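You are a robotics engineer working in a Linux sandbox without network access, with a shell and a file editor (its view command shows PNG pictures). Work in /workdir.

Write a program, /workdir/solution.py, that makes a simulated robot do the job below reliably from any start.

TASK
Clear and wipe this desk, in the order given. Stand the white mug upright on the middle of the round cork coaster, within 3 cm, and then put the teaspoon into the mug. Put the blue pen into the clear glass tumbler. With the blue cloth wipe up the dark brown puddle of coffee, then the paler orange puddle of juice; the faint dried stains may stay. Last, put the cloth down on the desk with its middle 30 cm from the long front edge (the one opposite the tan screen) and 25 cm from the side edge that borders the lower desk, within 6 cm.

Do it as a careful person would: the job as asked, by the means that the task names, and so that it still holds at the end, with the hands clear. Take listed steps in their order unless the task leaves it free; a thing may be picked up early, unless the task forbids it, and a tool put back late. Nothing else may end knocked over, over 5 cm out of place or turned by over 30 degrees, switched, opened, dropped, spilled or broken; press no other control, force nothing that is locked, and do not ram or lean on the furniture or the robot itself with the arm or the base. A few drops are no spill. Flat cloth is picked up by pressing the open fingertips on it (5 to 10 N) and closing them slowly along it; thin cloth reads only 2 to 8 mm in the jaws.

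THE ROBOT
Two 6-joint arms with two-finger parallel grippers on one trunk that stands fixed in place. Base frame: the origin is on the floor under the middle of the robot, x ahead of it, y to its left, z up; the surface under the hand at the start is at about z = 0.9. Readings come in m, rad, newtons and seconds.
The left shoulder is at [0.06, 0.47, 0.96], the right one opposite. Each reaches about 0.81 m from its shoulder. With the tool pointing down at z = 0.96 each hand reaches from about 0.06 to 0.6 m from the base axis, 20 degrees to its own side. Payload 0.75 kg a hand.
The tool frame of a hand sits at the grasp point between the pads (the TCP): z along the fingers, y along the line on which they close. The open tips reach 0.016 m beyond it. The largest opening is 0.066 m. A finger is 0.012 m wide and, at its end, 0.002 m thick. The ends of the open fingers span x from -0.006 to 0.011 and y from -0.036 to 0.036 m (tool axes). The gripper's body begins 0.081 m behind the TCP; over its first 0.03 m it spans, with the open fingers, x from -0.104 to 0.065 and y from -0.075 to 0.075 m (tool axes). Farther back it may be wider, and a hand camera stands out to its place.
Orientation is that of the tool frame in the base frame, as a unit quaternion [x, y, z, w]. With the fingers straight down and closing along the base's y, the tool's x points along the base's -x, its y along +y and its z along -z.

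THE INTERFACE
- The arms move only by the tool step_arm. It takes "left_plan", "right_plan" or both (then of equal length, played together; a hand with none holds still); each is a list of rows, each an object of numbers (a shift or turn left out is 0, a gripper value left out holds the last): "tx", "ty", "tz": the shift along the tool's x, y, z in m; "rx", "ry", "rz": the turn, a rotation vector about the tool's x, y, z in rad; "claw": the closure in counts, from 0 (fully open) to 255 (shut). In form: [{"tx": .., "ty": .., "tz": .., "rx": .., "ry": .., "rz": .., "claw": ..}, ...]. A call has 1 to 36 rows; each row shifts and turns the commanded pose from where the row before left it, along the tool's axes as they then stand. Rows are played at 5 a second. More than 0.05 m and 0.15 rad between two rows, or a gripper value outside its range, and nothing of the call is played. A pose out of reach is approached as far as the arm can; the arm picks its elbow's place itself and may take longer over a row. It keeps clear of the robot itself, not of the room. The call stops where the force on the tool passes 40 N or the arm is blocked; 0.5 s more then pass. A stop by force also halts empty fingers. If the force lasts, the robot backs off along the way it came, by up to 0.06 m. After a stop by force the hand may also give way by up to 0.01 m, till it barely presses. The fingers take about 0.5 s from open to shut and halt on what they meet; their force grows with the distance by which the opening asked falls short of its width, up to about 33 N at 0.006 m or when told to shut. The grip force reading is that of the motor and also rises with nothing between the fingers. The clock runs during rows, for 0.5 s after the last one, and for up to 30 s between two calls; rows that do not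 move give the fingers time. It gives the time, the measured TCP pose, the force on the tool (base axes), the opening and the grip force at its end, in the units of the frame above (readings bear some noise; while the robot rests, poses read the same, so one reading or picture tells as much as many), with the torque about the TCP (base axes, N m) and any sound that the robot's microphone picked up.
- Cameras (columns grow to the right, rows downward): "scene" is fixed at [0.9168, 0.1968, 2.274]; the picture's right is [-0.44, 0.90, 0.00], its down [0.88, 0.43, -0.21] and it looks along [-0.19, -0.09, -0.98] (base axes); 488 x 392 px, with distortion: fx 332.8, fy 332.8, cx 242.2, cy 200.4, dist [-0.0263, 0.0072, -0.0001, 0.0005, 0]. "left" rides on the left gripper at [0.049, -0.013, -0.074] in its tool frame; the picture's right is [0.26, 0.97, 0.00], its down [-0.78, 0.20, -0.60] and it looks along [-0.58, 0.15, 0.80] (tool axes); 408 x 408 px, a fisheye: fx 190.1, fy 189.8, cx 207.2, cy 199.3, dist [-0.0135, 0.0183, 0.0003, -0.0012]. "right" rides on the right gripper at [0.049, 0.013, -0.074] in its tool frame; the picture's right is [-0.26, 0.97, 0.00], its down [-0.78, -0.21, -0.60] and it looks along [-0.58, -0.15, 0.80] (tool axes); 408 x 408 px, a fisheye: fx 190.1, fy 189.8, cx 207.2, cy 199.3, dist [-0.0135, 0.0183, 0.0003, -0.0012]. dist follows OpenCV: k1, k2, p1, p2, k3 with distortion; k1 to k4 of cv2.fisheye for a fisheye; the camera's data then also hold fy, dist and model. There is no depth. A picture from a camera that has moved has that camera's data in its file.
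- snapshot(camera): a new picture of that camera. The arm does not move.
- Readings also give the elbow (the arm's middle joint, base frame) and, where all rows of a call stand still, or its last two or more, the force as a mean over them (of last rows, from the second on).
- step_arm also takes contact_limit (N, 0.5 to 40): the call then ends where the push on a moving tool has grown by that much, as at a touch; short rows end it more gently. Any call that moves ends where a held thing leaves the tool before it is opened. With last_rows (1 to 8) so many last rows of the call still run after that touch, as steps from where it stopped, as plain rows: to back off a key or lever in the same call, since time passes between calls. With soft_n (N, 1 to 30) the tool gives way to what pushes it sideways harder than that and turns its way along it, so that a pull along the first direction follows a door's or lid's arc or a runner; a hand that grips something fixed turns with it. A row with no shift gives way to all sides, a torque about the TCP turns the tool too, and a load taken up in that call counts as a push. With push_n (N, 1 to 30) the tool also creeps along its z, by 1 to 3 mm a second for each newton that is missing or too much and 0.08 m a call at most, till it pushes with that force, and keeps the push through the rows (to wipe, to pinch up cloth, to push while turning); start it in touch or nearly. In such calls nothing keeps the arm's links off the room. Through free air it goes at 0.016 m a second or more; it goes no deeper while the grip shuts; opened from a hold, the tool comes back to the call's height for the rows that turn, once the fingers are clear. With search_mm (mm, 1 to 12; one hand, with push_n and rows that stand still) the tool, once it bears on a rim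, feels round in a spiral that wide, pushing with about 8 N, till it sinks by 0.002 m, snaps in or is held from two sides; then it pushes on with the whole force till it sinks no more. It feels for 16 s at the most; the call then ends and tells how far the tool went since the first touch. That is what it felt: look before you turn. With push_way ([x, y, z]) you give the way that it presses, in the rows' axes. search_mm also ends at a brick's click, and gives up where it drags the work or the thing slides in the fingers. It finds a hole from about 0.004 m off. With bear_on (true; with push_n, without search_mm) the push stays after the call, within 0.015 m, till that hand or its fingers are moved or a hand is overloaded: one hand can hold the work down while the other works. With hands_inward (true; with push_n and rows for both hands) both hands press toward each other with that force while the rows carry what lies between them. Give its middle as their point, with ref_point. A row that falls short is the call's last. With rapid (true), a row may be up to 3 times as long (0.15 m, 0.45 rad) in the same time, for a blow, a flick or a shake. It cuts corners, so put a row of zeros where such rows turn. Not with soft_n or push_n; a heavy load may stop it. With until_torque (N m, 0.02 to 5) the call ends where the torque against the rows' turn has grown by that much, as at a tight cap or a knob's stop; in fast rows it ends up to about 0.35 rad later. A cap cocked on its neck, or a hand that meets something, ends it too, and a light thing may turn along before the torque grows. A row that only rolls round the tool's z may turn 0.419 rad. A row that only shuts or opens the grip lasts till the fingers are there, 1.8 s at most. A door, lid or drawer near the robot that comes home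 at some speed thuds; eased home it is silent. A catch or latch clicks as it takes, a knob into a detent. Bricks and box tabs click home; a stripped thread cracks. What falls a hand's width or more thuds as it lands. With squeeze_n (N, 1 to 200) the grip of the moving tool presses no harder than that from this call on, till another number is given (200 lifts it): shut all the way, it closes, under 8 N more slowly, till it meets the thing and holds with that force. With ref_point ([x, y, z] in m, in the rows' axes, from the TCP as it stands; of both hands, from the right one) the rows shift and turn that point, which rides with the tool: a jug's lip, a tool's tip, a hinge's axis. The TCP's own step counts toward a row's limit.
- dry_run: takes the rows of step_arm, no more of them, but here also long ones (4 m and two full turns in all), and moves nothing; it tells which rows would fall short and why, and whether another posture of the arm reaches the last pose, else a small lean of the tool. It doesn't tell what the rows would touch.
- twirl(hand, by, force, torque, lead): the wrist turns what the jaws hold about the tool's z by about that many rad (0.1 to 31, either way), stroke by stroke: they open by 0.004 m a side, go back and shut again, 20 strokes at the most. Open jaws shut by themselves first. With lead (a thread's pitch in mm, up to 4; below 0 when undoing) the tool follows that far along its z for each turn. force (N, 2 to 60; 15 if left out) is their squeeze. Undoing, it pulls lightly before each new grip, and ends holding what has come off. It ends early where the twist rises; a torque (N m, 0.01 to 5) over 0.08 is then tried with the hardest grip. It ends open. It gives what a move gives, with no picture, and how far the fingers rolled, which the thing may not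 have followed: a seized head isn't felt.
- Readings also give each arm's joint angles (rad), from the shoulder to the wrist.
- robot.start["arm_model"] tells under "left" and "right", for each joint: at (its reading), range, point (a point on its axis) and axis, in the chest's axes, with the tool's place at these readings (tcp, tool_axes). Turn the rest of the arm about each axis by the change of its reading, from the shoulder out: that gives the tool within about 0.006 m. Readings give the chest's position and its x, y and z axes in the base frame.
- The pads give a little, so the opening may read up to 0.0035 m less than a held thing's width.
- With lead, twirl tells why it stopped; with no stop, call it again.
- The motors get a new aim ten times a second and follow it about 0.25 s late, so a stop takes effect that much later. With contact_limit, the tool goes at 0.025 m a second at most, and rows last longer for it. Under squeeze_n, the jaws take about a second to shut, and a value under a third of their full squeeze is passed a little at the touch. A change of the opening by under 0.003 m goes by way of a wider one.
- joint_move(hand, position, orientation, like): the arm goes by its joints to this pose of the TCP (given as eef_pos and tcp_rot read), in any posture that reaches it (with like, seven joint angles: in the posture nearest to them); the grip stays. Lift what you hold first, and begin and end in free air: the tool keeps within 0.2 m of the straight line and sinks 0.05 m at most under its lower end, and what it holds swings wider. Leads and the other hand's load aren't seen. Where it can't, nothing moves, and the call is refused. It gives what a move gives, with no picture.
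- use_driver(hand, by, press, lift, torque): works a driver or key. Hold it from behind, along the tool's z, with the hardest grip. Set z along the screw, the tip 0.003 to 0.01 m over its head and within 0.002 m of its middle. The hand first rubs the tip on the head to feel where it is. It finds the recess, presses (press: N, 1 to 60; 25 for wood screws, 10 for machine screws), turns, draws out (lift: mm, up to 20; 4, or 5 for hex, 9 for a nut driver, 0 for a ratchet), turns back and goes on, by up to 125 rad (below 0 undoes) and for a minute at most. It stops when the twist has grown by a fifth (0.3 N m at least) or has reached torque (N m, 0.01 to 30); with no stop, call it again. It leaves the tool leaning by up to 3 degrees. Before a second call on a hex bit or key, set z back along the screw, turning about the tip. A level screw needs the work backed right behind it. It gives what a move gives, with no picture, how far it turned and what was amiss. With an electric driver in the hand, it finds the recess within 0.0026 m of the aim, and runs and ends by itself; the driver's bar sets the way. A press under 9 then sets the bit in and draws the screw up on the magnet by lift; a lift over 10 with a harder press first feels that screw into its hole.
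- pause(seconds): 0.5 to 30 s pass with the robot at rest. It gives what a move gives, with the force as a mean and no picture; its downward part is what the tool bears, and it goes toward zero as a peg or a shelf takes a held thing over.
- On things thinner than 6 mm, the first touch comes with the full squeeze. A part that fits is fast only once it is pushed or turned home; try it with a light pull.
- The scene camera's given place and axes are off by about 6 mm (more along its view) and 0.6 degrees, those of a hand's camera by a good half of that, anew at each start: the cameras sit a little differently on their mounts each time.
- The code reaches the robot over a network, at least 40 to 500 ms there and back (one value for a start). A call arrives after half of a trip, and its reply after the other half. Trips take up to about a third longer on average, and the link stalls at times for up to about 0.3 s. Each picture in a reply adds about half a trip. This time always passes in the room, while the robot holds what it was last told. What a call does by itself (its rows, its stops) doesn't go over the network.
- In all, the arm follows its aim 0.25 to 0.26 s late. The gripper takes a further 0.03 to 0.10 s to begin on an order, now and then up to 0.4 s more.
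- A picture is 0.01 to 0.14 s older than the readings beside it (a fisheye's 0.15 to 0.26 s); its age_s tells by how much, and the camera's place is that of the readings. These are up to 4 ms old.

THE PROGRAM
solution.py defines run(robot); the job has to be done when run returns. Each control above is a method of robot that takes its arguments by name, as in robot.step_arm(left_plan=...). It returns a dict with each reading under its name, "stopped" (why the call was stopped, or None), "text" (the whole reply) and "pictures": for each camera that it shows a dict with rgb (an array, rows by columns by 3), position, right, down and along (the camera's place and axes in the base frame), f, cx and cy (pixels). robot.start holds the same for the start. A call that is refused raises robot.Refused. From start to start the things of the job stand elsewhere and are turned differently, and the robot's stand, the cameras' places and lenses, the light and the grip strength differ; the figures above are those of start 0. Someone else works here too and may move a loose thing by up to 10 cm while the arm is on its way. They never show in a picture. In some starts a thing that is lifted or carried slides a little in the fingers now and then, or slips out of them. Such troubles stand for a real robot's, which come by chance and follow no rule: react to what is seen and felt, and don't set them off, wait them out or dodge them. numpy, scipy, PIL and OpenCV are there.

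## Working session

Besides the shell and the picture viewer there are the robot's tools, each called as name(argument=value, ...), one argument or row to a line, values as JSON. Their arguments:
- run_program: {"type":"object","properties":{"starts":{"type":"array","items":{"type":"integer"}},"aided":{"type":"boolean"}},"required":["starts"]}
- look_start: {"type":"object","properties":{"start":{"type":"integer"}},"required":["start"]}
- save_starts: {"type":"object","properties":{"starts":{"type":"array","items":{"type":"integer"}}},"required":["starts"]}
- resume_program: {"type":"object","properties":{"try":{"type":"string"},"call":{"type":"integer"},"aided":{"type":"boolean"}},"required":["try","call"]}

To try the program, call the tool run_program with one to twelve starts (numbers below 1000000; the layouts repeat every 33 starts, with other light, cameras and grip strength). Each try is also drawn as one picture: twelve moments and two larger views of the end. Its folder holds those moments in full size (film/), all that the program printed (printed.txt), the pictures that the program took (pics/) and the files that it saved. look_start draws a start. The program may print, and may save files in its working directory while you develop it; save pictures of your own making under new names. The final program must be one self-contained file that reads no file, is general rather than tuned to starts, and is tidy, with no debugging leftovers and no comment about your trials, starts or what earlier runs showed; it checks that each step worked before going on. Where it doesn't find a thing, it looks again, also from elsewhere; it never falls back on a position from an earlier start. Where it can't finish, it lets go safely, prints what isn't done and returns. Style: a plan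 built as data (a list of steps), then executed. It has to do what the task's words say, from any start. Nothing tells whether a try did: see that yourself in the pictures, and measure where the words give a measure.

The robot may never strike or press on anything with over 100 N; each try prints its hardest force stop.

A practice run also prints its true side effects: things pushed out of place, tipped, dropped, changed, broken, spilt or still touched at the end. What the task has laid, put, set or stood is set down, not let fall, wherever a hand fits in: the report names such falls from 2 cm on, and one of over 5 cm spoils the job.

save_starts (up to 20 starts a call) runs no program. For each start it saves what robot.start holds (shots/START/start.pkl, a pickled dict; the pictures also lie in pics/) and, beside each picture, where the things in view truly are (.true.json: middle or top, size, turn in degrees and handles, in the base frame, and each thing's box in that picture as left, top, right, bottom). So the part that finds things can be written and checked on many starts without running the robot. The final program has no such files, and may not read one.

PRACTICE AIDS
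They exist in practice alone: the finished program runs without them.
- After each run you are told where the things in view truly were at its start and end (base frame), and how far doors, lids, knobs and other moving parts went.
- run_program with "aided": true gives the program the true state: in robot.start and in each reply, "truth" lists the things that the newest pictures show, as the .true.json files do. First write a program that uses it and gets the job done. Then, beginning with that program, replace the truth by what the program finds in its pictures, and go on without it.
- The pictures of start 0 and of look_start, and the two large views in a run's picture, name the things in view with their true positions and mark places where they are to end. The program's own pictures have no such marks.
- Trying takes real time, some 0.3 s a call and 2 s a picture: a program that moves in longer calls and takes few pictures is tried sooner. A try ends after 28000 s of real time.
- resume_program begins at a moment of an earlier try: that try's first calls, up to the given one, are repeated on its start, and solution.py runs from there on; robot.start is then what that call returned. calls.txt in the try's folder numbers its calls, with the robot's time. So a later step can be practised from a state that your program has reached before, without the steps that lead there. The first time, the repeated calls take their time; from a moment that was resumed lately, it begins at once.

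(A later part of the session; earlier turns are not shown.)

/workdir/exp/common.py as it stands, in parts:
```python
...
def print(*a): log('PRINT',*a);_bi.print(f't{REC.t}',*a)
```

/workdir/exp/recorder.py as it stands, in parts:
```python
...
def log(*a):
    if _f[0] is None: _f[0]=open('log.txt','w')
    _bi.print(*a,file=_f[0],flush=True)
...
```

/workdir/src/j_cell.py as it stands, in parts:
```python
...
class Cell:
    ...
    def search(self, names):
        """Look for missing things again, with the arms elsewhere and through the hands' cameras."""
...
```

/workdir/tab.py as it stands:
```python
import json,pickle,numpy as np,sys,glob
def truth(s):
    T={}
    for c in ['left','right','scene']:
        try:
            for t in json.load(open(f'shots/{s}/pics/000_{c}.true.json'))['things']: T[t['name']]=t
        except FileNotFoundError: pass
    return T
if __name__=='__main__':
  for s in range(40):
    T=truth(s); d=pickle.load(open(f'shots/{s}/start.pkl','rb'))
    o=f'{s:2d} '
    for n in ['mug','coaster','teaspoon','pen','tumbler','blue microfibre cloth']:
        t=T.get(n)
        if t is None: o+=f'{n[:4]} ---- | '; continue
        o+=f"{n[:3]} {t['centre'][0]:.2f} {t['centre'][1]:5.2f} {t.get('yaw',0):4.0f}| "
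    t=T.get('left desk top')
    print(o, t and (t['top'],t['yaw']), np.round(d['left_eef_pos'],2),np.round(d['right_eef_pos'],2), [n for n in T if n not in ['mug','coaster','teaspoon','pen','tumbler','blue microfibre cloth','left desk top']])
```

```bash
cd /workdir && cat src/j_cell.py src/k_skills.py src/l_plan.py
```

```text
# ---------------------------------------------------------------------------------------------
# The robot with what it knows of the desk
# ---------------------------------------------------------------------------------------------
FOLDED = np.array([0.0, -0.55, 1.5, 0.0, 2.0, 0.0])
LOADS = {"mug": MUG_LOAD, "spoon": STICK_LOAD, "pen": STICK_LOAD, "cloth": CLOTH_LOAD}
SAME_PLACE = 0.012


class Cell:
    """`things` holds what the latest pictures show on the desk; `load` names what `grip` holds."""

    def __init__(self, robot):
        self.robot = robot
        self.arms = {side: Arm(robot, side) for side in SHOULDER}
        self.calibration = Calibration(self.arms, View(robot.start["pictures"]["scene"]).pose)
        self.desk, self.scene, self.things = None, None, {}
        self.load, self.grip, self.prepared = None, None, False
        self.puddles, self.wiped, self.in_cups, self.doubted = {}, set(), {}, {}

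    @property
    def arm(self):
        """The arm that is at work."""
        return self.arms[self.grip.side]

    def bear(self, name):
        self.load, self.arm.weight = name, MUG_WEIGHT if name == "mug" else 0.0

    def room(self, *without):
        return Room(self.desk, self.things, without)

    def load_points(self):
        return self.grip.held.apply(LOADS[self.load]) if self.load else None

    def scene_view(self):
        view = View(self.robot.snapshot(camera="scene")["pictures"]["scene"])
        view.pose = self.calibration.scene_pose()
        for arm in self.arms.values():
            hide_arm(view, arm.side, arm.q, arm.gap)
        return self.finish(view)

    def hand_view(self, arm, margin=5):
        view = View(self.robot.snapshot(camera=arm.side)["pictures"][arm.side])
        view.pose = arm.pose @ arm.mount
        hide_own_hand(view, arm.pose, arm.gap, margin)
        return self.finish(view)

    def finish(self, view):
        if self.load in ("spoon", "pen"):
            view.hide(self.arm.pose.apply(with_edges(self.load_points())), 8 if view.fisheye else 1)
        return view.balance(self.desk)

    def carried(self):
        """The thing in the hand, where it is now."""
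        pose = self.arm.pose @ self.grip.held
        return Thing(pose.p[:2], bearing(pose.R[:, 0]), base=pose.p[2])

    def travel(self, arm, q, gap=None, speed=0.22):
        path = self.room().route(arm.side, arm.q, q, max(arm.gap, gap or 0), self.load_points())
        arm.follow(path[1:], speed, gap, rest=1)

    def parking(self, side):
        """The folded posture that hides the least of the work from the scene camera."""
        eye = self.calibration.scene_pose().p
        spots = self.desk.place(*np.meshgrid(np.arange(-0.05, 0.9, 0.05), np.arange(-0.03, 0.36, 0.05)))

        def hidden(q):
            elbow, wrist, tool = chain(side, q)
            parts = np.vstack([np.linspace(elbow, wrist, 4), tool.apply([(0, 0, -0.1), (0, 0, 0)])])
            shadows = eye[:2] + (parts - eye)[:, :2] * ((DESK_Z - eye[2]) / (parts[:, 2:] - eye[2]))
            apart = np.linalg.norm(spots.reshape(-1, 1, 2) - shadows, axis=-1).min(1)
            return ramp(apart, 0.2, 0.08).sum() + 0.5 * abs(q[0] - 0.4)

        return min((np.r_[swing, FOLDED[1:]] for swing in np.arange(-1.0, 1.7, 0.2)), key=hidden)

    def park(self, *arms):
        for arm in arms or sorted(self.arms.values(), key=lambda arm: arm.pose.p[2]):
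            q = self.parking(arm.side)
            if np.abs(arm.q - q).max() > 0.25:
                self.travel(arm, q)

    def map_desk(self):
        self.scene.pose = self.calibration.scene_pose()
        desk = find_desk(self.scene)
        if desk is not None and (desk.corner_seen or not (self.desk and self.desk.corner_seen)):
            self.desk = desk
        if self.desk is not None:
            self.things, self.puddles = {}, {}
            self.note(self.scene.balance(self.desk))
        return self.desk is not None

    def note(self, view):
        """Add what a picture shows of the things that are not yet found."""
        gone = {*self.things, *self.in_cups, self.load, "puddles" if len(self.puddles) == 2 else None}
        self.things |= {name: puddle for name, puddle in self.puddles.items() if name not in self.wiped}
        found = find_things(view, self.desk, [name for name in SOUGHT if name not in gone], self.things)
        self.things = found | self.things
        self.puddles |= {name: self.things[name] for name in PUDDLES if name in self.things}
        for cup in set(self.in_cups.values()) & set(self.things):
            self.things[cup].filled = True

    def survey(self):
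        """Fold the arms away and look at the whole desk afresh."""
        self.park()
        self.scene, self.things = self.scene_view(), {}
        self.note(self.scene)

    def search(self, names):
        """Look for missing things again, with the arms elsewhere and through the hands' cameras."""
        self.note(self.scene_view())
        for arm in self.arms.values():
            for q in self.sighting_postures(arm, landmarks(self.desk, self.things), 4):
                if set(names) <= set(self.things):
                    break
                self.travel(arm, q, FULL_GAP)
                self.note(self.scene_view())
                self.note(self.hand_view(arm))
            self.park(arm)

    def glance(self, name):
        """A thing as it shows now, at or near its known place; None if it does not show."""
        known = self.things[name]
        others = {key: thing for key, thing in self.things.items() if key != name and
                  {key, name} != {"mug", "coaster"}}
        if self.load == "mug":
            others["mug"] = self.carried()
        elsewhere = None
        for look in (partial(self.hand_view, self.arm), self.scene_view):
            seen = find_things(look(), self.desk, [name], others, known.xy, 0.19).get(name)
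            if seen and same_place(name, seen, known):
                return known
            elsewhere = elsewhere or seen
        return elsewhere and replace(elsewhere, base=known.base, filled=known.filled)

    def sighting_postures(self, arm, outlines, count=6):
        """Varied postures from which the hand's camera sees much of the outlines."""
        points, _, kinds, _ = outlines
        swing = MIRROR[arm.side] * bearing(points.mean(0) - SHOULDER[arm.side])
        room, options = self.room(), []
        for q in np.random.default_rng(0).uniform((swing - 0.9, -0.6, 0.7, -0.9, 0.8, -1.7),
                                                  (swing + 0.9, 0.6, 2.2, 0.9, 2.0, 1.7), (2500, 6)):
            tool = forward(arm.side, q)
            if 1.08 < tool.p[2] < 1.24 and room.clearance(arm.side, q, FULL_GAP) > 0.07:
                rays = tool.inverse().apply(points) - arm.mount.p
                length = np.linalg.norm(rays, axis=1)
                shown = (rays @ unit((-0.1, 0, 1)) > 0.87 * length) * ramp(length, 0.75, 0.3)
                options.append((np.sqrt(np.bincount(kinds, shown, 3)) @ (1.5, 1, 0.5), q))
        good = [q for _, q in sorted(options, key=lambda option: -option[0])[:60]]
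        chosen = good[:1]
        while 0 < len(chosen) < count:
            chosen.append(max(good, key=lambda q: min(norm((q - c) * (2, 2, 1, 1, 1.5, 0.5)) for c in chosen)))
        return chosen

    def calibrate(self, arm):
        outlines, shots = landmarks(self.desk, self.things), []
        postures = self.sighting_postures(arm, outlines)
        while postures:
            postures.sort(key=lambda q: np.abs(q - arm.q).sum())
            self.travel(arm, postures.pop(0), FULL_GAP)
            shots.append((arm.reading, self.hand_view(arm, 10)))
        if shots:
            self.calibration.sight_fingers(arm.side, [view for _, view in shots], arm.gap)
            for reading, view in shots:
                self.calibration.sight(arm.side, reading, view, outlines, 8)
            self.calibration.solve()
            self.map_desk()
            self.park(arm)

    def find_the_desk(self):
        """Map the desk, swinging the folded arms about as long as it does not show."""
        for swing in (None, 0.9, -0.3, 0.3, 1.5, -0.9):
            for arm in self.arms.values() if swing else ():
                arm.follow([np.r_[arm.q[0], FOLDED[1:]], np.r_[swing, FOLDED[1:]]], rest=1)
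            self.scene = self.scene_view()
            if self.map_desk():
                return
        raise Setback("the desk is not in sight")

    def prepare(self):
        """Find the desk, and calibrate the cameras and the arms against each other."""
        self.find_the_desk()
        self.park()
        self.find_the_desk()
        for arm in sorted(self.arms.values(), key=lambda arm: norm(SHOULDER[arm.side][:2] - self.desk.corner)):
            self.calibrate(arm)
        self.survey()
        self.prepared = True


def same_place(name, seen, known):
    turned = abs(wrap(2 * (seen.angle - known.angle))) / 2 if name in ("pen", "spoon", "cloth") else 0.0
    return norm(seen.xy - known.xy) < SAME_PLACE * (2 if name == "cloth" else 1) and turned < 0.25


# ---------------------------------------------------------------------------------------------
# Handling things
# ---------------------------------------------------------------------------------------------
HELD_GAPS = {"mug": (0.002, 0.02), "spoon": (0.001, 0.02), "pen": (0.004, 0.02), "cloth": (0.002, 0.05)}


def reach_for(cell, name, grip):
    """Bring the open hand over a thing and see that it is still there."""
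    if grip is None:
        raise Setback(f"no way to take the {name} was found")
    cell.grip = grip
    cell.travel(cell.arm, joints_for(grip.side, backed_off(grip.grasp, *hover_of(name))), grip.gap)
    known, doubted = cell.things[name], cell.doubted.pop(name, None)
    if cell.glance(name) is not known and not (doubted and same_place(name, doubted, known)):
        cell.doubted[name] = known
        raise Setback(f"the {name} does not show where it was")
    return cell.arm


def hover_of(name):
    return (0.0, CLOTH_LIFT) if name == "cloth" else (0.03, 0.04)


def take(cell, name, lifted, steps=4):
    """Shut the jaws on a thing and lift it to that pose of the tool."""
    cell.arm.grip(0.0, steps)
    cell.bear(name)
    check_hold(cell)
    del cell.things[name]
    cell.arm.glide(lifted, 0.05)
    check_hold(cell)


def holds(cell):
    least, most = HELD_GAPS[cell.load]
    return least < cell.arm.gap < most


def check_hold(cell):
    if not holds(cell):
        raise Setback(f"the {cell.load} is not in the hand")


def carry(cell, end):
    """Take the load to this pose of the tool, no higher than it takes."""
    arm, room, load, start = cell.arm, cell.room(), cell.load_points(), cell.arm.pose
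    across = at_height(leftward(unit((end.p - start.p)[:2])), 0)
    middle = start.moved((end.p - start.p) / 2, turn_of(end.R @ start.R.T) / 2)
    detours = sorted(product((0, 0.03, 0.1, 0.14), (0, 0.05, -0.05, 0.1, -0.1)), key=lambda d: 2 * d[0] + abs(d[1]))
    for rise, aside in detours if cell.load in ("mug", "cloth") else ():
        corners = start, start.moved(rise * UP), middle.moved(rise * UP + aside * across), end.moved(rise * UP), end
        legs = [arm.line(a, b) for a, b in zip(corners, corners[1:])]
        if all(leg is not None for leg in legs):
            clear = [room.clearance(arm.side, q, arm.gap, load, touching=True) for q in np.vstack(legs)]
            if min(clear) > min(0.018, clear[0], clear[-1]) - 0.003:
                arm.follow(np.vstack(legs), 0.1, rest=1)
                break
    else:
        cell.travel(arm, joints_for(arm.side, end), speed=0.15)
    check_hold(cell)


def bring_to(cell, name, plan):
    """Carry the load over the thing of that name, wherever it shows by then. Gives the tool's
    poses over it and down at it."""
    poses = cell.grip.delivery
    for _ in range(3):
        carry(cell, poses[0])
        known, seen, doubted = cell.things[name], cell.glance(name), cell.doubted.pop(name, None)
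        if seen is known or (seen is None and doubted and same_place(name, doubted, known)):
            return poses
        if seen is None:
            cell.doubted[name] = known
            break
        cell.things[name] = seen
        cost, poses = plan(cell.room(), cell.grip, seen)
        if not np.isfinite(cost):
            break
    raise Setback(f"the {name} does not show where it was")


def lower(cell, down, way=-UP):
    """Bring the hand down till it or its load meets something."""
    cell.arm.glide(down.moved(-0.012 * way), 0.05)
    return cell.arm.touch(down, way)


def let_go(cell, gap, back, up):
    """Open the jaws and draw the hand back and up."""
    arm = cell.arm
    arm.grip(gap, 4)
    if cell.load in ("mug", "spoon", "pen") and cell.load not in cell.in_cups:
        cell.things[cell.load] = cell.carried()
    cell.bear(None)
    arm.withdraw(up * UP - back * arm.pose.R[:, 2], -0.05 * arm.pose.R[:, 2], up * UP)
    arm.withdraw(0.03 * (UP - arm.pose.R[:, 2]), -0.04 * arm.pose.R[:, 2])


def set_down(cell, over, down):
    carry(cell, over)
    lower(cell, down)
    let_go(cell, cell.grip.gap, 0.03, 0.04)


def recover(cell):
    """Come to rest after a setback: put back what is held, open the hand and draw it clear."""
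    if cell.grip is None:
        return
    arm, rest = cell.arm, cell.grip.rest
    if cell.load and holds(cell):
        lowest = arm.pose.apply(cell.load_points())[:, 2].min()
        upright_stick = cell.load in ("spoon", "pen") and abs((arm.pose @ cell.grip.held).R[2, 0]) > 0.7
        rise = DESK_Z + (MUG_HEIGHT + 0.03 if upright_stick else 0.03) - lowest
        if rise > 0.005:
            arm.withdraw(rise * UP)
        set_down(cell, raised(arm.side, rest, MUG_LIFT), rest)
    elif cell.load or arm.pose.p[2] < DESK_Z + LOOSE_HEIGHT:
        cell.bear(None)
        let_go(cell, max(arm.gap, cell.grip.gap), 0.03, 0.04)


# ---------------------------------------------------------------------------------------------
# The steps of the job, and how each is checked. A check gives None where it cannot tell.
# ---------------------------------------------------------------------------------------------
def stand_mug(cell):
    things = cell.things
    grip = plan_mug(cell.room("mug"), things["mug"], things["coaster"])
    arm = reach_for(cell, "mug", grip)
    arm.glide(grip.grasp, 0.06)
    take(cell, "mug", raised(arm.side, grip.rest, MUG_LIFT))
    over, down = bring_to(cell, "coaster", stand_on)
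    if not lower(cell, down, unit(down.p - over.p)):
        raise Setback("the mug did not come to stand")
    let_go(cell, MUG_GAP, 0.03, 0.04)
    cell.survey()


def mug_stands(cell):
    if {"mug", "coaster"} <= set(cell.things):
        mug, coaster = cell.things["mug"], cell.things["coaster"]
        off = norm(mug.xy + 0.006 * heading(mug.angle) - coaster.xy)
        if not 0.018 < off < 0.027:
            return off <= 0.018
    return None


def put_into(name, cup, cell):
    things = cell.things
    grip, direct = plan_stick(cell.room(name), things[name], things[cup], name == "pen",
                              free_spots(cell.desk, things, name))
    reach_for(cell, name, grip)
    lower(cell, grip.grasp)
    take(cell, name, backed_off(grip.grasp))
    if direct:
        over, down = bring_to(cell, cup, insert_into)
        lower(cell, down, unit(down.p - over.p))
        check_hold(cell)
        cell.hand_view(cell.arm), cell.scene_view()
        cell.in_cups[name], cell.things[cup].filled = cup, True
        let_go(cell, 0.03, 0.05, 0.02)
        cell.hand_view(cell.arm)
    else:
        set_down(cell, *grip.delivery)
    cell.survey()


def stands_in(name, cell):
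    return name in cell.in_cups


def hold_cloth(cell):
    """Pinch the cloth up across its middle, unless it is in the hand."""
    if cell.load != "cloth":
        grip = plan_cloth(cell.room("cloth"), cell.things, cell.desk.cloth_place)
        reach_for(cell, "cloth", grip)
        if not lower(cell, grip.grasp):
            raise Setback("the fingers did not meet the cloth")
        take(cell, "cloth", grip.grasp.moved(CLOTH_LIFT * UP), 10)
    return cell.arm


def wipe(name, cell):
    arm = hold_cloth(cell)
    cost, poses = scrub_over(cell.room(), cell.grip, cell.things, name)
    if not np.isfinite(cost):
        raise Setback(f"no way to wipe the {name} was found")
    carry(cell, poses[0])
    if not lower(cell, poses[1]):
        raise Setback("the cloth did not meet the desk")
    pressed = (forward(arm.side, arm.aim).p[2] - poses[1].p[2]) * UP
    legs = [arm.line(a.moved(pressed), b.moved(pressed)) for a, b in zip(poses[1:], poses[2:])]
    arm.follow(np.vstack([leg for leg in legs if leg is not None]), 0.06, free=False)
    aside = poses[0].moved(0.05 * unit(poses[1].p - poses[2].p) + 0.03 * UP)
    arm.glide(poses[-1].moved(CLOTH_LIFT * UP), 0.1)
    check_hold(cell)
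    if np.isfinite(strain(cell.room(), arm.side, [aside], arm.gap, cell.load_points())):
        arm.glide(aside, 0.1)
    if is_dry(cell.puddles[name], [cell.scene_view(), cell.hand_view(arm)]):
        cell.wiped.add(name)
        del cell.things[name]


def is_dry(puddle, views):
    """Whether the views show the puddle's place, and no wet patch at or around it."""
    grid = Grid.around(puddle.xy, 0.06, 0.002)
    shown, wet = np.zeros((2, *grid.xy.shape[:2]), bool)
    for view in views:
        tone, seen = view.top(grid)
        seen &= ~morph(tone[..., 1] < -0.15, cv2.MORPH_DILATE, 2) & (grid.distance(puddle.xy) < 0.06)
        shown |= seen
        wet |= seen & (blur(tone[..., 1], 1.5) > 0.1) & (tone[..., 0] > -1.3)
    return shown[grid.distance(puddle.xy) < 0.035].mean() > 0.8 and wet.sum() * grid.cell ** 2 < 2e-4


def is_wiped(name, cell):
    return name in cell.wiped


def lay_cloth(cell):
    arm = hold_cloth(cell)
    cost, poses = lay_at(cell.room(), cell.grip, cell.things, cell.desk.cloth_place)
    if not np.isfinite(cost):
        raise Setback("no way to lay the cloth down was found")
    carry(cell, poses[0])
    arm.glide(poses[1].moved(0.006 * UP), 0.06)
    let_go(cell, CLOTH_RELEASE_GAP, 0.05, 0.015)
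    cell.survey()


def cloth_lies(cell):
    if cell.load == "cloth" or len(cell.wiped) < len(PUDDLES):
        return False
    return norm(cell.things["cloth"].xy - cell.desk.cloth_place) < 0.045 if "cloth" in cell.things else None


# ---------------------------------------------------------------------------------------------
# The plan
# ---------------------------------------------------------------------------------------------
@dataclass(frozen=True)
class Step:
    words: str
    needs: tuple
    act: object
    check: object


PLAN = [
    Step("find the desk and calibrate", (), Cell.prepare, lambda cell: cell.prepared),
    Step("stand the mug on the coaster", ("mug", "coaster"), stand_mug, mug_stands),
    Step("put the teaspoon into the mug", ("spoon", "mug"),
         partial(put_into, "spoon", "mug"), partial(stands_in, "spoon")),
    Step("put the pen into the tumbler", ("pen", "tumbler"),
         partial(put_into, "pen", "tumbler"), partial(stands_in, "pen")),
    Step("wipe up the coffee", ("cloth", "coffee"), partial(wipe, "coffee"), partial(is_wiped, "coffee")),
    Step("wipe up the juice", ("cloth", "juice"), partial(wipe, "juice"), partial(is_wiped, "juice")),
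    Step("lay the cloth down at its place", ("cloth",), lay_cloth, cloth_lies),
]
ATTEMPTS = 8


def come_to_rest(cell):
    """Let go of everything safely, fold the arms away and look at the desk."""
    for _ in range(4):
        try:
            recover(cell)
            return cell.desk and cell.survey()
        except (Setback, cell.robot.Refused) as trouble:
            print(f"While letting go: {trouble}")


def execute(cell, plan):
    """Always work on the first step that is not seen to be done. Gives the steps left undone."""
    done, tries = {}, Counter()
    while True:
        done |= {step: verdict for step in plan if (verdict := step.check(cell)) is not None}
        undone = [step for step in plan if not done.get(step)]
        if not undone or tries[undone[0]] == ATTEMPTS:
            return undone
        step = undone[0]
        tries[step] += 1
        missing = [name for name in step.needs if name not in cell.things and name != cell.load]
        try:
            if cell.load and (missing or cell.load != "cloth" or "cloth" not in step.needs):
                come_to_rest(cell)
            elif missing:
                cell.search(missing)
            else:
                step.act(cell)
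        except (Setback, cell.robot.Refused) as trouble:
            print(f"While trying to {step.words}: {trouble}")
            come_to_rest(cell)


def run(robot):
    cell = Cell(robot)
    undone = execute(cell, PLAN)
    if undone:
        come_to_rest(cell)
        print("Not done: " + "; ".join(step.words for step in undone))
    else:
        print("The desk is cleared and wiped.")
```

```bash
cd /workdir && cat dev.py lg.py exp/common.py exp/recorder.py exp/e6.py; ls exp runs
```

```text
import glob,pickle,json,sys,time
src=''.join(open(f).read() for f in sorted(glob.glob('/workdir/src/*.py')))
exec(compile(src,'solution','exec'))
np.set_printoptions(precision=4,suppress=True,linewidth=200)
from mont import mont
from tab import truth
def start(s): return pickle.load(open(f'/workdir/shots/{s}/start.pkl','rb'))
def tone_img(t):
    return np.clip(np.dstack([128+t[...,0]*160-t[...,1]*300,128+t[...,0]*160+t[...,2]*300,128+t[...,0]*160+t[...,1]*300]),0,255).astype(np.uint8)
def true_desk(s):
    t=truth(s)['left desk top'];u=-heading(np.radians(t['yaw']));n=-leftward(u)
    return np.array(t['top'][:2])-0.6*u-0.52*n,u,n
ALL=sorted(int(p.split('/')[-1]) for p in glob.glob('/workdir/shots/*'))
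def rd(d,h): return Pose(np.array(d[h+'_eef_pos']),Rotation.from_quat(d[h+'_tcp_rot']).as_matrix())
def qq(d,h): return np.delete(d[h+'_joint angles'],2)
def scene_view(d,pic=None):
    v=View(pic or d['pictures']['scene'])
    for h in ('left','right'): hide_arm(v,h,qq(d,h),d[h+'_finger_gap'])
    return v.balance()
def draw(v,F,scale=4,crop=None,tone=False):
    im=cv2.resize(tone_img(v.tone) if tone else np.clip(v.rgb[...,::-1]*1.25,0,255).astype(np.uint8),None,fx=scale,fy=scale,interpolation=cv2.INTER_CUBIC)
    im[cv2.resize(v.seen.astype(np.uint8),im.shape[1::-1],interpolation=cv2.INTER_NEAREST)==0,2]=90
    def pl(P,closed=False,col=(0,255,0)): cv2.polylines(im,[((v.project(P)+0.5)*scale-0.5).round().astype(np.int32)],closed,col,1)
    for k,t in F.items():
        if k in('mug','tumbler'):
            z=DESK_Z+(MUG_HEIGHT if k=='mug' else GLASS_HEIGHT);pl(at_height(t.xy+0.039*circle(40),z),True)
            if k=='mug': pl(at_height([t.xy+r*heading(t.angle) for r in (0.04,0.078)],0.975))
        elif k in('pen','spoon'):
            a,b=t.ends();pl(at_height(np.linspace(a,b,8),0.905));pl(at_height(b+0.004*circle(8),0.905),True,(0,0,255))
        elif len(t.outline): pl(at_height(t.outline,0.902),True)
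    if crop is not None:
        c=(v.project(crop[0])*scale).astype(int);r=crop[1]*scale;im=np.pad(im,((r,r),(r,r),(0,0)))[c[1]:c[1]+2*r,c[0]:c[0]+2*r]
    return np.ascontiguousarray(im)

def calls(run): return pickle.load(open(f'/workdir/runs/{run}/calls.pkl','rb'))
def state_at(C,i):
    for n,k,o in C[i::-1]:
        if 'left_eef_pos' in o: return o

NAMES={'mug':'mug','coaster':'coaster','spoon':'teaspoon','pen':'pen','tumbler':'tumbler','cloth':'blue microfibre cloth'}
def records(pattern,tag=None):
    for f in sorted(glob.glob(f'/workdir/runs/{pattern}/views.pkl')):
        for r in pickle.load(open(f,'rb')):
            r['run']=f.split('/')[-2].replace('_start','/');r['hand']=r['picture'].get('model')=='fisheye'
            if tag is None or tag(r): yield r
def load(r):
    p=dict(r['picture']);p['rgb']=cv2.imdecode(p['png'],1)[...,::-1]
    v=View(p);v.pose=Pose(*r['pose']);v.seen=np.unpackbits(r['seen'])[:v.seen.size].reshape(v.seen.shape)>0
    D=r['desk'] and Desk(**r['desk'])
    return v.balance(D),D,{k:Thing(**t) for k,t in r['things'].items()}
def true_of(r,k):
    t=r['truth'].get(NAMES[k])
    if not t: return None
    a=np.radians(t.get('yaw',0));return Thing(np.array(t['centre'][:2])-(0.019*heading(a) if k=='mug' else 0),a,t['centre'][2])
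import sys,re
run=sys.argv[1];a=int(sys.argv[2]) if len(sys.argv)>2 else 0;b=int(sys.argv[3]) if len(sys.argv)>3 else 10**9
n=0
for l in open(f'/workdir/runs/{run}/log.txt'):
    m=re.match(r'\s*#(\d+)',l)
    if m: n=int(m.group(1))
    if not a<=n<=b or 'prepare' in l or '/park' in l or l.startswith('X '): continue
    l=re.sub(r' w\d+','',l);l=re.sub(r'\s+',' ',l).replace('[ ','[').replace('array','').replace('/glide','').replace('stand_mug/','').replace('put_into/','').replace("'centre': ",'').replace('np.float64','').replace('np.float32','')
    print(l[:200])
import time as _time, sys as _sys, copy as _copy
_w0=_time.time()
NAMES={'mug':'mug','coaster':'coaster','spoon':'teaspoon','pen':'pen','tumbler':'tumbler','cloth':'blue microfibre cloth'}
VIEWS=[];CELL=[None]
def _true(k):
    t=REC.truth.get(NAMES.get(k))
    return None if not t else np.array(t['centre'][:2])-(0.019*heading(np.radians(t.get('yaw',0))) if k=='mug' else 0)
def cmp(cell):
    o=''
    for k in (*NAMES,'coffee','juice'):
        if k not in cell.things: o+=f' {k} --'
        elif _true(k) is None: o+=f' {k} @{np.round(cell.desk.measure(cell.things[k].xy),3)}'
        else: o+=f' {k} {np.round((cell.things[k].xy-_true(k))*1e3).astype(int)}({cell.things[k].score:.2f})'
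    log('MAP',o)
def tr(*names):
    for k in names:
        t=REC.truth.get(NAMES.get(k))
        if t: log('     TRUE',k,{a:b for a,b in t.items() if a not in('name','box','handles','size','corners','own_corners')})
def _head(): return f'  #{len(REC.calls)-1} t{REC.t} w{int(_time.time()-_w0)}'
def _stack():
    f=_sys._getframe(2);o=[]
    while f and f.f_code.co_name not in('execute','run'):
        if not f.f_code.co_name.startswith(('_','<')): o.append(f.f_code.co_name)
        f=f.f_back
    return '/'.join(o[::-1])
def _wrap(owner,name,after):
    f0=getattr(owner,name) if not isinstance(owner,dict) else owner[name]
    def _w(*a,**k):
        r=f0(*a,**k);after(r,*a,**k);return r
    if isinstance(owner,dict): owner[name]=_w
    else: setattr(owner,name,_w)
def _fol(r,s,*a,**k):
    log(_head(),_stack(),s.side,'p',s.pose.p.round(3),'err',np.round((s.pose.p-forward(s.side,s.aim).p)*1e3).astype(int),'F',s.force,'gap',s.gap)
    c=CELL[0]
    if c and c.load and NAMES[c.load] in REC.fresh:
        t=REC.truth[NAMES[c.load]];e=s.pose@c.grip.held
        log('       held',c.load,'off',np.round((np.array(t['centre'])-e.apply((0.019,0,0.047) if c.load=='mug' else (0,0,0)))*1e3).astype(int),{a:b for a,b in t.items() if a not in('name','box','handles','size','corners','own_corners')})
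_wrap(Arm,'follow',_fol)
_wrap(Arm,'grip',lambda r,s,*a,**k:log(_head(),_stack(),s.side,'grip',a,'p',s.pose.p.round(3),'gap',s.gap))
_wrap(Cell,'__init__',lambda r,s,*a:CELL.__setitem__(0,s))
_wrap(Cell,'note',lambda r,s,*a:cmp(s))
_wrap(Cell,'calibrate',lambda r,s,a:log('X',s.calibration.x.round(6).tolist(),s.desk))
_wrap(Calibration,'solve',lambda r,s:log('miss',r,len(s.sightings)))
def _ft(r,view,desk,names=(),known=None,near=None,*a):
    if near is not None: log('   GLANCE','hand' if view.fisheye else 'scene',names,{k:(np.round((t.xy-near)*1e3).astype(int),round(t.score,2),round(t.angle,2)) for k,t in r.items()},'true',None if _true(names[0]) is None else np.round((_true(names[0])-near)*1e3).astype(int))
_wrap(globals(),'find_things',_ft)
_v0=View.__init__
def _vi(s,p): _v0(s,p);s.picture=p
View.__init__=_vi
def _fin(r,c,view):
    p={k:v for k,v in view.picture.items() if k!='rgb'};p['png']=cv2.imencode('.png',view.rgb[...,::-1])[1]
    VIEWS.append(dict(tag=_stack(),call=len(REC.calls)-1,t=REC.t,picture=p,pose=(view.pose.p,view.pose.R),seen=np.packbits(view.seen),desk=c.desk and dict(vars(c.desk)),
        things={k:dict(vars(t)) for k,t in c.things.items()},puddles={k:dict(vars(t)) for k,t in c.puddles.items()},name=_glanced[0],load=c.load,in_cups=dict(c.in_cups),truth=_copy.deepcopy(REC.truth),
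        arms={k:(a.q,a.gap) for k,a in c.arms.items()},grip=c.grip and (c.grip.side,c.grip.held.p,c.grip.held.R,c.grip.grasp.p,c.grip.grasp.R)))
_wrap(Cell,'finish',_fin)
_glanced=[None];_g0=Cell.glance
def _gl(s,name):
    _glanced[0]=name;return _g0(s,name)
Cell.glance=_gl
def _rf(c,name,g):
    if g: log('PLAN',name,g.side,f'cost {g.cost:.2f} tilt {np.degrees(np.arccos(-g.grasp.R[2,2])):.0f}',joints_for(g.side,g.grasp).round(2),'->',g.delivery and joints_for(g.side,g.delivery[-1]).round(2))
    return _rf0(c,name,g)
_rf0=reach_for;reach_for=_rf
import builtins as _bi
def print(*a): log('PRINT',*a);_bi.print(f't{REC.t}',*a)
import pickle as _pk, traceback as _tb, builtins as _bi
np.set_printoptions(precision=4,suppress=True,linewidth=220)
_f=[None]
def log(*a):
    if _f[0] is None: _f[0]=open('log.txt','w')
    _bi.print(*a,file=_f[0],flush=True)
class _Rec:
    def __init__(s,r): s.r=r;s.start=r.start;s.Refused=r.Refused;s.calls=[('start',{},{a:b for a,b in r.start.items() if a!='pictures'})];s.truth={t['name']:t for t in r.start.get('truth',[])};s.t=0;s.fresh=set()
    def __getattr__(s,n):
        def f(**k):
            o=getattr(s.r,n)(**k);s.calls.append((n,k,{a:b for a,b in o.items() if a!='pictures'}));s.t=o.get('t',s.t)
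            s.fresh={t['name'] for t in o.get('truth') or []}
            for t in o.get('truth') or []: s.truth[t['name']]=t
            if o.get('stopped'): log('  !! call',len(s.calls)-1,n,o['stopped'])
            snd=[l for l in o.get('text','').splitlines() if 'sound' in l.lower() or 'heard' in l.lower()]
            if snd: log('  ** call',len(s.calls)-1,snd)
            return o
        return f
_run=run
def run(robot):
    global REC
    REC=r=_Rec(robot)
    try: _run(r)
    except Exception: log(_tb.format_exc());_bi.print(_tb.format_exc()[-800:])
    finally: _pk.dump(r.calls,open('calls.pkl','wb'));_pk.dump(VIEWS,open('views.pkl','wb'));log('END',_head());_bi.print('end',_head())
PLAN=PLAN[:4];ATTEMPTS=5
exp:
base0.py
cam0.py
common.py
divider.py
e1.py
e2.py
e3.py
e4.py
e5.py
e6.py
e7.py
evalglance.py
evalscene.py
feas.py
feas2.py
held.py
kin0.py
lagfit.py
moves.py
recorder.py
reg.pkl
reg0.py
slips.py
t.py
x009.py

runs:
003_start0
004_start0
004_start1
004_start27
007_start0
008_start0
009_start0
010_start0
011_start0
012_start0
012_start1
012_start27
013_start10
013_start11
013_start12
013_start2
013_start24
013_start3
013_start4
013_start5
013_start6
013_start7
013_start8
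013_start9
014_start10
014_start13
014_start14
014_start21
014_start5
015_start33
015_start35
015_start36
015_start37
015_start38
015_start39
015_start40
015_start41
015_start42
015_start43
015_start46
015_start57
```

View /workdir/start0/pics/000_scene.png

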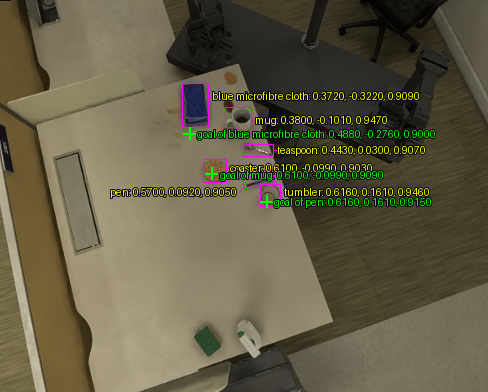

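```bash
cd /workdir && cat mont.py tab.py exp/held.py exp/slips.py exp/evalglance.py; ls runs/015_start33 runs/015_start33/film; python - <<'E'
from tab import truth
for k,t in truth(0).items(): print(k,{a:b for a,b in t.items() if a not in('name','box','corners','own_corners')})
E
```

```text
import sys,cv2,numpy as np
def mont(ims,cols,out,scale=1,labels=None):
    ims=[cv2.resize(i,None,fx=scale,fy=scale,interpolation=cv2.INTER_CUBIC if scale>1 else cv2.INTER_AREA) if scale!=1 else i.copy() for i in ims]
    h=max(i.shape[0] for i in ims);w=max(i.shape[1] for i in ims)
    rows=(len(ims)+cols-1)//cols
    M=np.zeros((rows*h,cols*w,3),np.uint8)
    for k,i in enumerate(ims):
        if labels: cv2.putText(i,str(labels[k]),(4,16),cv2.FONT_HERSHEY_SIMPLEX,0.55,(0,255,255),1,cv2.LINE_AA)
        M[k//cols*h:k//cols*h+i.shape[0],k%cols*w:k%cols*w+i.shape[1]]=i
    cv2.imwrite(out,M)
if __name__=='__main__':
    out=sys.argv[1];cols=int(sys.argv[2]);scale=float(sys.argv[3]);fs=sys.argv[4:]
    mont([cv2.imread(f) for f in fs],cols,out,scale,[f[-26:] for f in fs])
import json,pickle,numpy as np,sys,glob
def truth(s):
    T={}
    for c in ['left','right','scene']:
        try:
            for t in json.load(open(f'shots/{s}/pics/000_{c}.true.json'))['things']: T[t['name']]=t
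        except FileNotFoundError: pass
    return T
if __name__=='__main__':
  for s in range(40):
    T=truth(s); d=pickle.load(open(f'shots/{s}/start.pkl','rb'))
    o=f'{s:2d} '
    for n in ['mug','coaster','teaspoon','pen','tumbler','blue microfibre cloth']:
        t=T.get(n)
        if t is None: o+=f'{n[:4]} ---- | '; continue
        o+=f"{n[:3]} {t['centre'][0]:.2f} {t['centre'][1]:5.2f} {t.get('yaw',0):4.0f}| "
    t=T.get('left desk top')
    print(o, t and (t['top'],t['yaw']), np.round(d['left_eef_pos'],2),np.round(d['right_eef_pos'],2), [n for n in T if n not in ['mug','coaster','teaspoon','pen','tumbler','blue microfibre cloth','left desk top']])
exec(open('/workdir/dev.py').read())
import re
for f in sorted(glob.glob(f'runs/{sys.argv[1]}/log.txt')):
    o='';tag=''
    for l in open(f):
        if l.startswith('PLAN'):
            if o: print(o)
            m=re.match(r'PLAN (\w+) (\w+) cost (\S+) tilt (\d+) \[(.*?)\]',l);o=f"{f[5:-8].replace('_start','/')} {m[1]} {m[2][0]} c{m[3]} t{m[4]} q5 {m[5].split()[-1]}" if m[1] in sys.argv[2] else ''
        elif not o: continue
        elif l.startswith('  #'):
            tag=l.split()[3]
            if tag.endswith('/take'): o+=f" gap{float(l.split()[-1])*1e3:.0f}"
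        elif 'held' in l and ' off ' in l and ('take' in tag or 'carry' in tag):
            off=re.search(r'off \[(.*?)\]',l)[1].split();o+=f" | {tag.split('/')[1][:5]} {','.join(off)} t{re.search(r'tilt.: (-?[0-9]+)',l)[1]}"
        elif l.startswith('PRINT') and 'While' in l: o+=' !'+l.split(': ',1)[1].strip()[:34]
    if o: print(o)
exec(open('/workdir/dev.py').read())
for f in sorted(glob.glob(f'runs/{sys.argv[1]}/calls.pkl')):
    C=pickle.load(open(f,'rb'))
    for i,(n,k,o) in enumerate(C):
        if 'left the tool' in (o.get('stopped') or ''):
            h='left' if 'left_plan' in k else 'right';print(f[5:-10],i,len(k[h+'_plan']),o['stopped'][:20])
            for j in range(i-2,i+4):
                oo=C[j][2]
                if h+'_eef_pos' not in oo: continue
                T=[(t['name'],t['centre'],t.get('yaw'),t.get('tilt'),t.get('foot_top_z')) for t in oo.get('truth') or [] if t['name'] in('mug','teaspoon','pen') and norm(np.array(t['centre'][:2])-o[h+'_eef_pos'][:2])<0.2]
                print('   ',j,oo['t'],np.round(oo[h+'_eef_pos'],3),oo[h+'_finger_gap'],oo[h+'_grip_force'],T[:2],[l for l in oo['text'].splitlines() if 'sound' in l or 'thud' in l])
exec(open('/workdir/dev.py').read())
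want=sys.argv[2].split(',');S=Counter();rows=[]
for r in records(sys.argv[1],lambda r:'glance' in r['tag']):
    name=r.get('name') or ({'mug':'coaster','spoon':'mug','pen':'tumbler'}.get(r['load']) if r['load'] else 'mug' if 'stand_mug' in r['tag'] else ('spoon' if not r['in_cups'] else 'pen'))
    if name not in want: continue
    v,D,F=load(r);T=true_of(r,name);known=F[name]
    others={k:t for k,t in F.items() if k!=name and {k,name}!={'mug','coaster'}}
    if r['load']=='mug':
        h=r['grip'][0];tool=forward(h,r['arms'][h][0]);P=tool@Pose(*r['grip'][1:3]);others['mug']=Thing(P.p[:2],bearing(P.R[:,0]),base=P.p[2])
        if sys.argv[1].startswith('013'):
            p=dict(r['picture']);p['rgb']=v.rgb;w=View(p);w.pose=v.pose
            if r['hand']: hide_own_hand(w,tool,r['arms'][h][1],5)
            else: [hide_arm(w,k,*a) for k,a in r['arms'].items()]
            v=w.balance(D)
    f=find_things(v,D,[name],others,known.xy,0.19).get(name)
    if norm(known.xy-T.xy)>0.15: continue
    rows.append((r['run'],r['call'],name,'hand' if r['hand'] else 'scene',None if f is None else (((f.xy-T.xy)*1e3).round().tolist(),round(f.score,2),round(np.degrees(wrap(f.angle-T.angle))) if name in('pen','spoon') else 0),round(norm(known.xy-T.xy)*1e3)))
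    e=None if f is None else norm(f.xy-T.xy)
    S[(name,r['load'],rows[-1][3],'miss' if e is None else 'ok' if e<0.012 else 'wrong')]+=1
    if len(sys.argv)>3 or (e is None and r['hand']) or (e or 0)>0.012: print(*rows[-1])
for k in sorted(S,key=str): print(k,S[k])
runs/015_start33:
calls.pkl
calls.txt
film
film.png
log.txt
pics
printed.txt
solution.py
views.pkl

runs/015_start33/film:
00_0s.png
01_9s.png
02_27s.png
03_54s.png
04_76s.png
05_87s.png
06_103s.png
07_116s.png
08_133s.png
09_157s.png
10_172s.png
11_180s.png
mug {'centre': [0.38, -0.101, 0.947], 'size': [0.116, 0.078, 0.095], 'yaw': -45.0, 'tilt': 0, 'foot_top_z': [0.9, 0.995], 'handles': [[0.418, -0.139, 0.955]]}
coaster {'centre': [0.61, -0.099, 0.903], 'size': [0.1, 0.1, 0.006], 'yaw': -141.0, 'tilt': 0, 'foot_top_z': [0.9, 0.906]}
teaspoon {'centre': [0.443, 0.03, 0.907], 'size': [0.14, 0.029, 0.014], 'yaw': -83.0, 'tilt': 0, 'foot_top_z': [0.9, 0.914], 'handles': [[0.44, 0.049, 0.907]]}
pen {'centre': [0.57, 0.092, 0.905], 'size': [0.142, 0.012, 0.01], 'yaw': -45.0, 'tilt': 0, 'foot_top_z': [0.9, 0.91]}
tumbler {'centre': [0.616, 0.161, 0.946], 'size': [0.08, 0.078, 0.092], 'yaw': -164.0, 'tilt': 0, 'foot_top_z': [0.9, 0.992]}
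blue microfibre cloth {'centre': [0.372, -0.322, 0.909], 'top_z': 0.931, 'lies_open': 0.14}
left desk top {'top': [0.891, -0.184, 0.9], 'size': [1.14, 0.52], 'yaw': -135.0}
```

```bash
cd /workdir && python exp/slips.py '01[345]*' | cut -c1-260; python - <<'E'
import glob,re
for f in sorted(glob.glob('runs/015*/log.txt')):
    o=f[5:-8]+' '
    tag=''
    for l in open(f):
        if l.startswith('PLAN mug'): o+='\n   '+l.split('[')[0]
        if l.startswith('  #'): tag=l.split()[3]
        if 'held mug' in l and ('take' in tag or 'carry' in tag):
            off=re.search(r'off \[(.*?)\]',l)[1].split();o+=f" | {tag.split('/')[1][:5]} {','.join(off)} t{re.search(r'tilt.: (-?[0-9]+)',l)[1]} foot{re.search(r'foot_top_z.: .([0-9.]+)',l)[1]}"
    print(o)
E
```

```text
013_start9 106 36 stopped in row 8 (le
    104 231.2 [0.344 0.733 0.983] 0.0051 32.7 [('mug', [0.384, 0.771, 0.953], 53.0, 0, [0.906, 1.001]), ('pen', [0.252, 0.695, 0.905], -121.0, 0, [0.9, 0.91])] []
    105 233.3 [0.342 0.732 1.015] 0.005 33.2 [('mug', [0.382, 0.77, 0.983], 53.0, 2, [0.933, 1.033]), ('pen', [0.252, 0.695, 0.905], -121.0, 0, [0.9, 0.91])] []
    106 235.9 [0.34  0.728 1.113] 0.0 22.8 [('mug', [0.324, 0.72, 0.949], 32.0, 7, [0.894, 1.004]), ('pen', [0.238, 0.698, 0.904], -95.0, 54, [0.896, 0.912])] []
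    107 236.9 [0.34  0.729 1.112] 0.0 23.9 [('mug', [0.318, 0.717, 0.947], 32.0, 0, [0.9, 0.995]), ('pen', [0.238, 0.698, 0.904], -95.0, 54, [0.896, 0.912])] []
    108 239.4 [0.34  0.728 1.111] 0.0399 0.1 [('mug', [0.318, 0.717, 0.947], 32.0, 0, [0.9, 0.995]), ('pen', [0.238, 0.698, 0.904], -95.0, 54, [0.896, 0.912])] []
    109 241.6 [0.341 0.73  1.18 ] 0.0399 0.0 [('mug', [0.318, 0.717, 0.947], 32.0, 0, [0.9, 0.995]), ('pen', [0.238, 0.698, 0.904], -95.0, 54, [0.896, 0.912])] []
015_start33 39 19 stopped in row 11 (r
    37 87.2 [ 0.27  -0.072  0.989] 0.0086 31.9 [('mug', [0.301, -0.125, 0.948], -61.0, 0, [0.9, 0.995]), ('teaspoon', [0.443, 0.03, 0.907], -83.0, 0, [0.9, 0.914])] []
    38 89.4 [ 0.271 -0.073  1.03 ] 0.008 32.1 [('mug', [0.308, -0.125, 0.99], -55.0, 3, [0.939, 1.042]), ('teaspoon', [0.443, 0.03, 0.907], -83.0, 0, [0.9, 0.914])] []
    39 92.4 [ 0.426 -0.066  1.026] 0.0 22.5 [('mug', [0.453, -0.064, 0.931], -94.0, 89, [0.869, 0.992]), ('teaspoon', [0.415, 0.055, 0.903], -49.0, 8, [0.887, 0.918])] []
    40 94.7 [ 0.425 -0.066  1.027] 0.0402 0.1 [('mug', [0.453, -0.064, 0.931], -94.0, 89, [0.869, 0.992]), ('teaspoon', [0.415, 0.055, 0.903], -49.0, 8, [0.887, 0.918])] []
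    41 95.8 [ 0.425 -0.067  1.024] 0.0402 0.1 [('mug', [0.453, -0.064, 0.931], -94.0, 89, [0.869, 0.992]), ('teaspoon', [0.415, 0.055, 0.903], -49.0, 8, [0.887, 0.918])] []
    42 98.0 [ 0.412 -0.079  1.086] 0.0402 0.1 [('mug', [0.453, -0.064, 0.931], -94.0, 89, [0.869, 0.992]), ('teaspoon', [0.415, 0.055, 0.903], -49.0, 8, [0.887, 0.918])] []
015_start35 75 31 stopped in row 25 (r
    73 142.6 [ 0.434 -0.04   0.918] 0.0074 28.4 [('mug', [0.675, -0.026, 0.953], -1.0, 0, [0.906, 1.001]), ('teaspoon', [0.443, -0.003, 0.907], 78.0, 13, [0.897, 0.918])] []
    74 145.0 [ 0.432 -0.046  0.987] 0.0074 27.7 [('mug', [0.675, -0.026, 0.953], -1.0, 0, [0.906, 1.001]), ('teaspoon', [0.442, -0.01, 0.975], 78.0, 12, [0.964, 0.986])] []
    75 150.5 [ 0.616 -0.04   1.128] 0.0 22.1 [('mug', [0.675, -0.026, 0.953], -1.0, 0, [0.906, 1.001]), ('teaspoon', [0.675, 0.129, 0.912], -127.0, 10, [0.898, 0.925])] []
    76 152.5 [ 0.615 -0.041  1.127] 0.0398 0.1 [('mug', [0.675, -0.026, 0.953], -1.0, 0, [0.906, 1.001]), ('teaspoon', [0.674, 0.134, 0.908], -124.0, 6, [0.898, 0.919])] []
    77 153.4 [ 0.616 -0.041  1.12 ] 0.0398 0.0 [('mug', [0.675, -0.026, 0.953], -1.0, 0, [0.906, 1.001]), ('teaspoon', [0.674, 0.134, 0.908], -124.0, 6, [0.898, 0.919])] []
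    78 155.4 [ 0.591 -0.048  1.173] 0.0398 0.0 [('mug', [0.675, -0.026, 0.953], -1.0, 0, [0.906, 1.001]), ('teaspoon', [0.674, 0.134, 0.908], -124.0, 6, [0.898, 0.919])] []
015_start40 78 36 stopped in row 32 (r
    76 179.9 [ 0.484 -0.038  0.917] 0.0076 33.0 [('mug', [0.582, -0.269, 0.953], -40.0, 0, [0.906, 1.001]), ('teaspoon', [0.535, -0.057, 0.907], -17.0, 21, [0.895, 0.919])] []
    77 182.6 [ 0.467 -0.035  0.976] 0.0076 32.8 [('mug', [0.582, -0.269, 0.953], -40.0, 0, [0.906, 1.001]), ('teaspoon', [0.518, -0.054, 0.965], -18.0, 23, [0.951, 0.979])] []
    78 189.7 [ 0.54  -0.212  1.149] 0.0001 25.5 [('mug', [0.582, -0.269, 0.953], -40.0, 0, [0.906, 1.001]), ('teaspoon', [0.693, -0.221, 0.907], -154.0, 18, [0.896, 0.919])] []
    79 193.0 [ 0.54  -0.212  1.149] 0.047 0.1 [('mug', [0.582, -0.269, 0.953], -40.0, 0, [0.906, 1.001]), ('teaspoon', [0.693, -0.221, 0.907], -154.0, 18, [0.896, 0.919])] []
    80 194.1 [ 0.54  -0.212  1.147] 0.047 0.1 [('mug', [0.582, -0.269, 0.953], -40.0, 0, [0.906, 1.001]), ('teaspoon', [0.693, -0.221, 0.907], -154.0, 18, [0.896, 0.919])] []
    81 196.3 [ 0.517 -0.211  1.211] 0.047 0.2 [('mug', [0.582, -0.269, 0.953], -40.0, 0, [0.906, 1.001]), ('teaspoon', [0.693, -0.221, 0.907], -154.0, 18, [0.896, 0.919])] []
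015_start40 139 6 stopped in row 6 (le
    137 336.8 [0.57  0.075 0.924] 0.0654 0.0 [('pen', [0.616, 0.113, 0.905], -136.0, 0, [0.9, 0.91])] []
    138 337.8 [0.57  0.075 0.923] 0.0649 0.2 [('pen', [0.616, 0.113, 0.905], -136.0, 0, [0.9, 0.91])] []
    139 340.1 [0.567 0.068 0.921] 0.0 25.7 [('pen', [0.658, 0.089, 0.906], -172.0, 36, [0.898, 0.913])] []
    140 342.4 [0.568 0.07  0.923] 0.0656 0.1 [('pen', [0.658, 0.089, 0.906], -172.0, 36, [0.898, 0.913])] []
    141 343.4 [0.568 0.07  0.923] 0.0656 0.1 [('pen', [0.658, 0.089, 0.906], -172.0, 36, [0.898, 0.913])] []
    142 345.7 [0.55  0.065 0.983] 0.0657 0.1 [('pen', [0.658, 0.089, 0.906], -172.0, 36, [0.898, 0.913])] []
015_start57 64 9 stopped in row 9 (ri
    62 126.9 [ 0.411 -0.254  0.92 ] 0.0469 0.5 [('pen', [0.457, -0.258, 0.905], 1.0, 0, [0.9, 0.91])] []
    63 129.2 [ 0.413 -0.255  0.921] 0.0101 33.5 [('pen', [0.458, -0.249, 0.905], 16.0, 70, [0.896, 0.913])] []
    64 131.7 [ 0.404 -0.256  0.98 ] 0.0 23.1 [('pen', [0.452, -0.242, 0.905], 15.0, 0, [0.9, 0.91])] []
    65 133.9 [ 0.404 -0.256  0.979] 0.0466 0.0 [('pen', [0.452, -0.242, 0.905], 15.0, 0, [0.9, 0.91])] []
    66 134.9 [ 0.404 -0.256  0.977] 0.0466 0.0 [('pen', [0.452, -0.242, 0.905], 15.0, 0, [0.9, 0.91])] []
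    67 137.3 [ 0.394 -0.261  1.046] 0.0466 0.2 [('pen', [0.452, -0.242, 0.905], 15.0, 0, [0.9, 0.91])] []
015_start33 
   PLAN mug right cost 0.80 tilt 41  | take 0,-1,5 t3 foot0.939
   PLAN mug right cost 0.74 tilt 41 
   PLAN mug right cost 0.74 tilt 41 
   PLAN mug right cost 0.74 tilt 41 
   PLAN mug right cost 0.74 tilt 41 
015_start35 
   PLAN mug right cost 2.02 tilt 56  | take 14,-10,-1 t10 foot0.922 | bring 18,-7,-3 t10 foot0.923
015_start36 
   PLAN mug right cost 0.29 tilt 25  | take -8,-18,2 t1 foot0.94 | bring -9,-23,3 t2 foot0.945
015_start37 
   PLAN mug right cost 0.43 tilt 33  | take 4,6,5 t3 foot0.941 | bring 6,8,4 t3 foot0.942
015_start38 
   PLAN mug right cost 1.96 tilt 56  | take 11,3,-1 t9 foot0.922 | bring 9,7,-2 t9 foot0.927
015_start39 
   PLAN mug right cost 0.47 tilt 33  | take -1,1,3 t3 foot0.938 | bring 0,-2,1 t4 foot0.942
015_start40 
   PLAN mug right cost 0.14 tilt 15  | take 6,2,1 t1 foot0.94 | bring 5,2,-2 t2 foot0.939
015_start41 
   PLAN mug right cost 0.34 tilt 25  | take 3,5,-1 t1 foot0.94 | bring 3,4,-1 t0 foot0.946
015_start42 
   PLAN mug left cost 0.02 tilt 0  | take -2,1,3 t1 foot0.944 | bring -3,1,2 t0 foot0.945
015_start43 
   PLAN mug right cost 1.31 tilt 49  | take 14,6,-2 t8 foot0.929 | bring 10,10,-4 t8 foot0.93
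   PLAN mug right cost 1.05 tilt 49 
   PLAN mug right cost 1.05 tilt 49  | take 8,7,1 t8 foot0.936 | bring 8,8,2 t9 foot0.936
015_start46 
   PLAN mug right cost 1.76 tilt 56  | take 13,3,2 t12 foot0.925 | bring 10,12,1 t12 foot0.923
015_start57 
   PLAN mug right cost 0.18 tilt 15  | take 7,1,-3 t1 foot0.932 | bring 7,0,-3 t1 foot0.936
```

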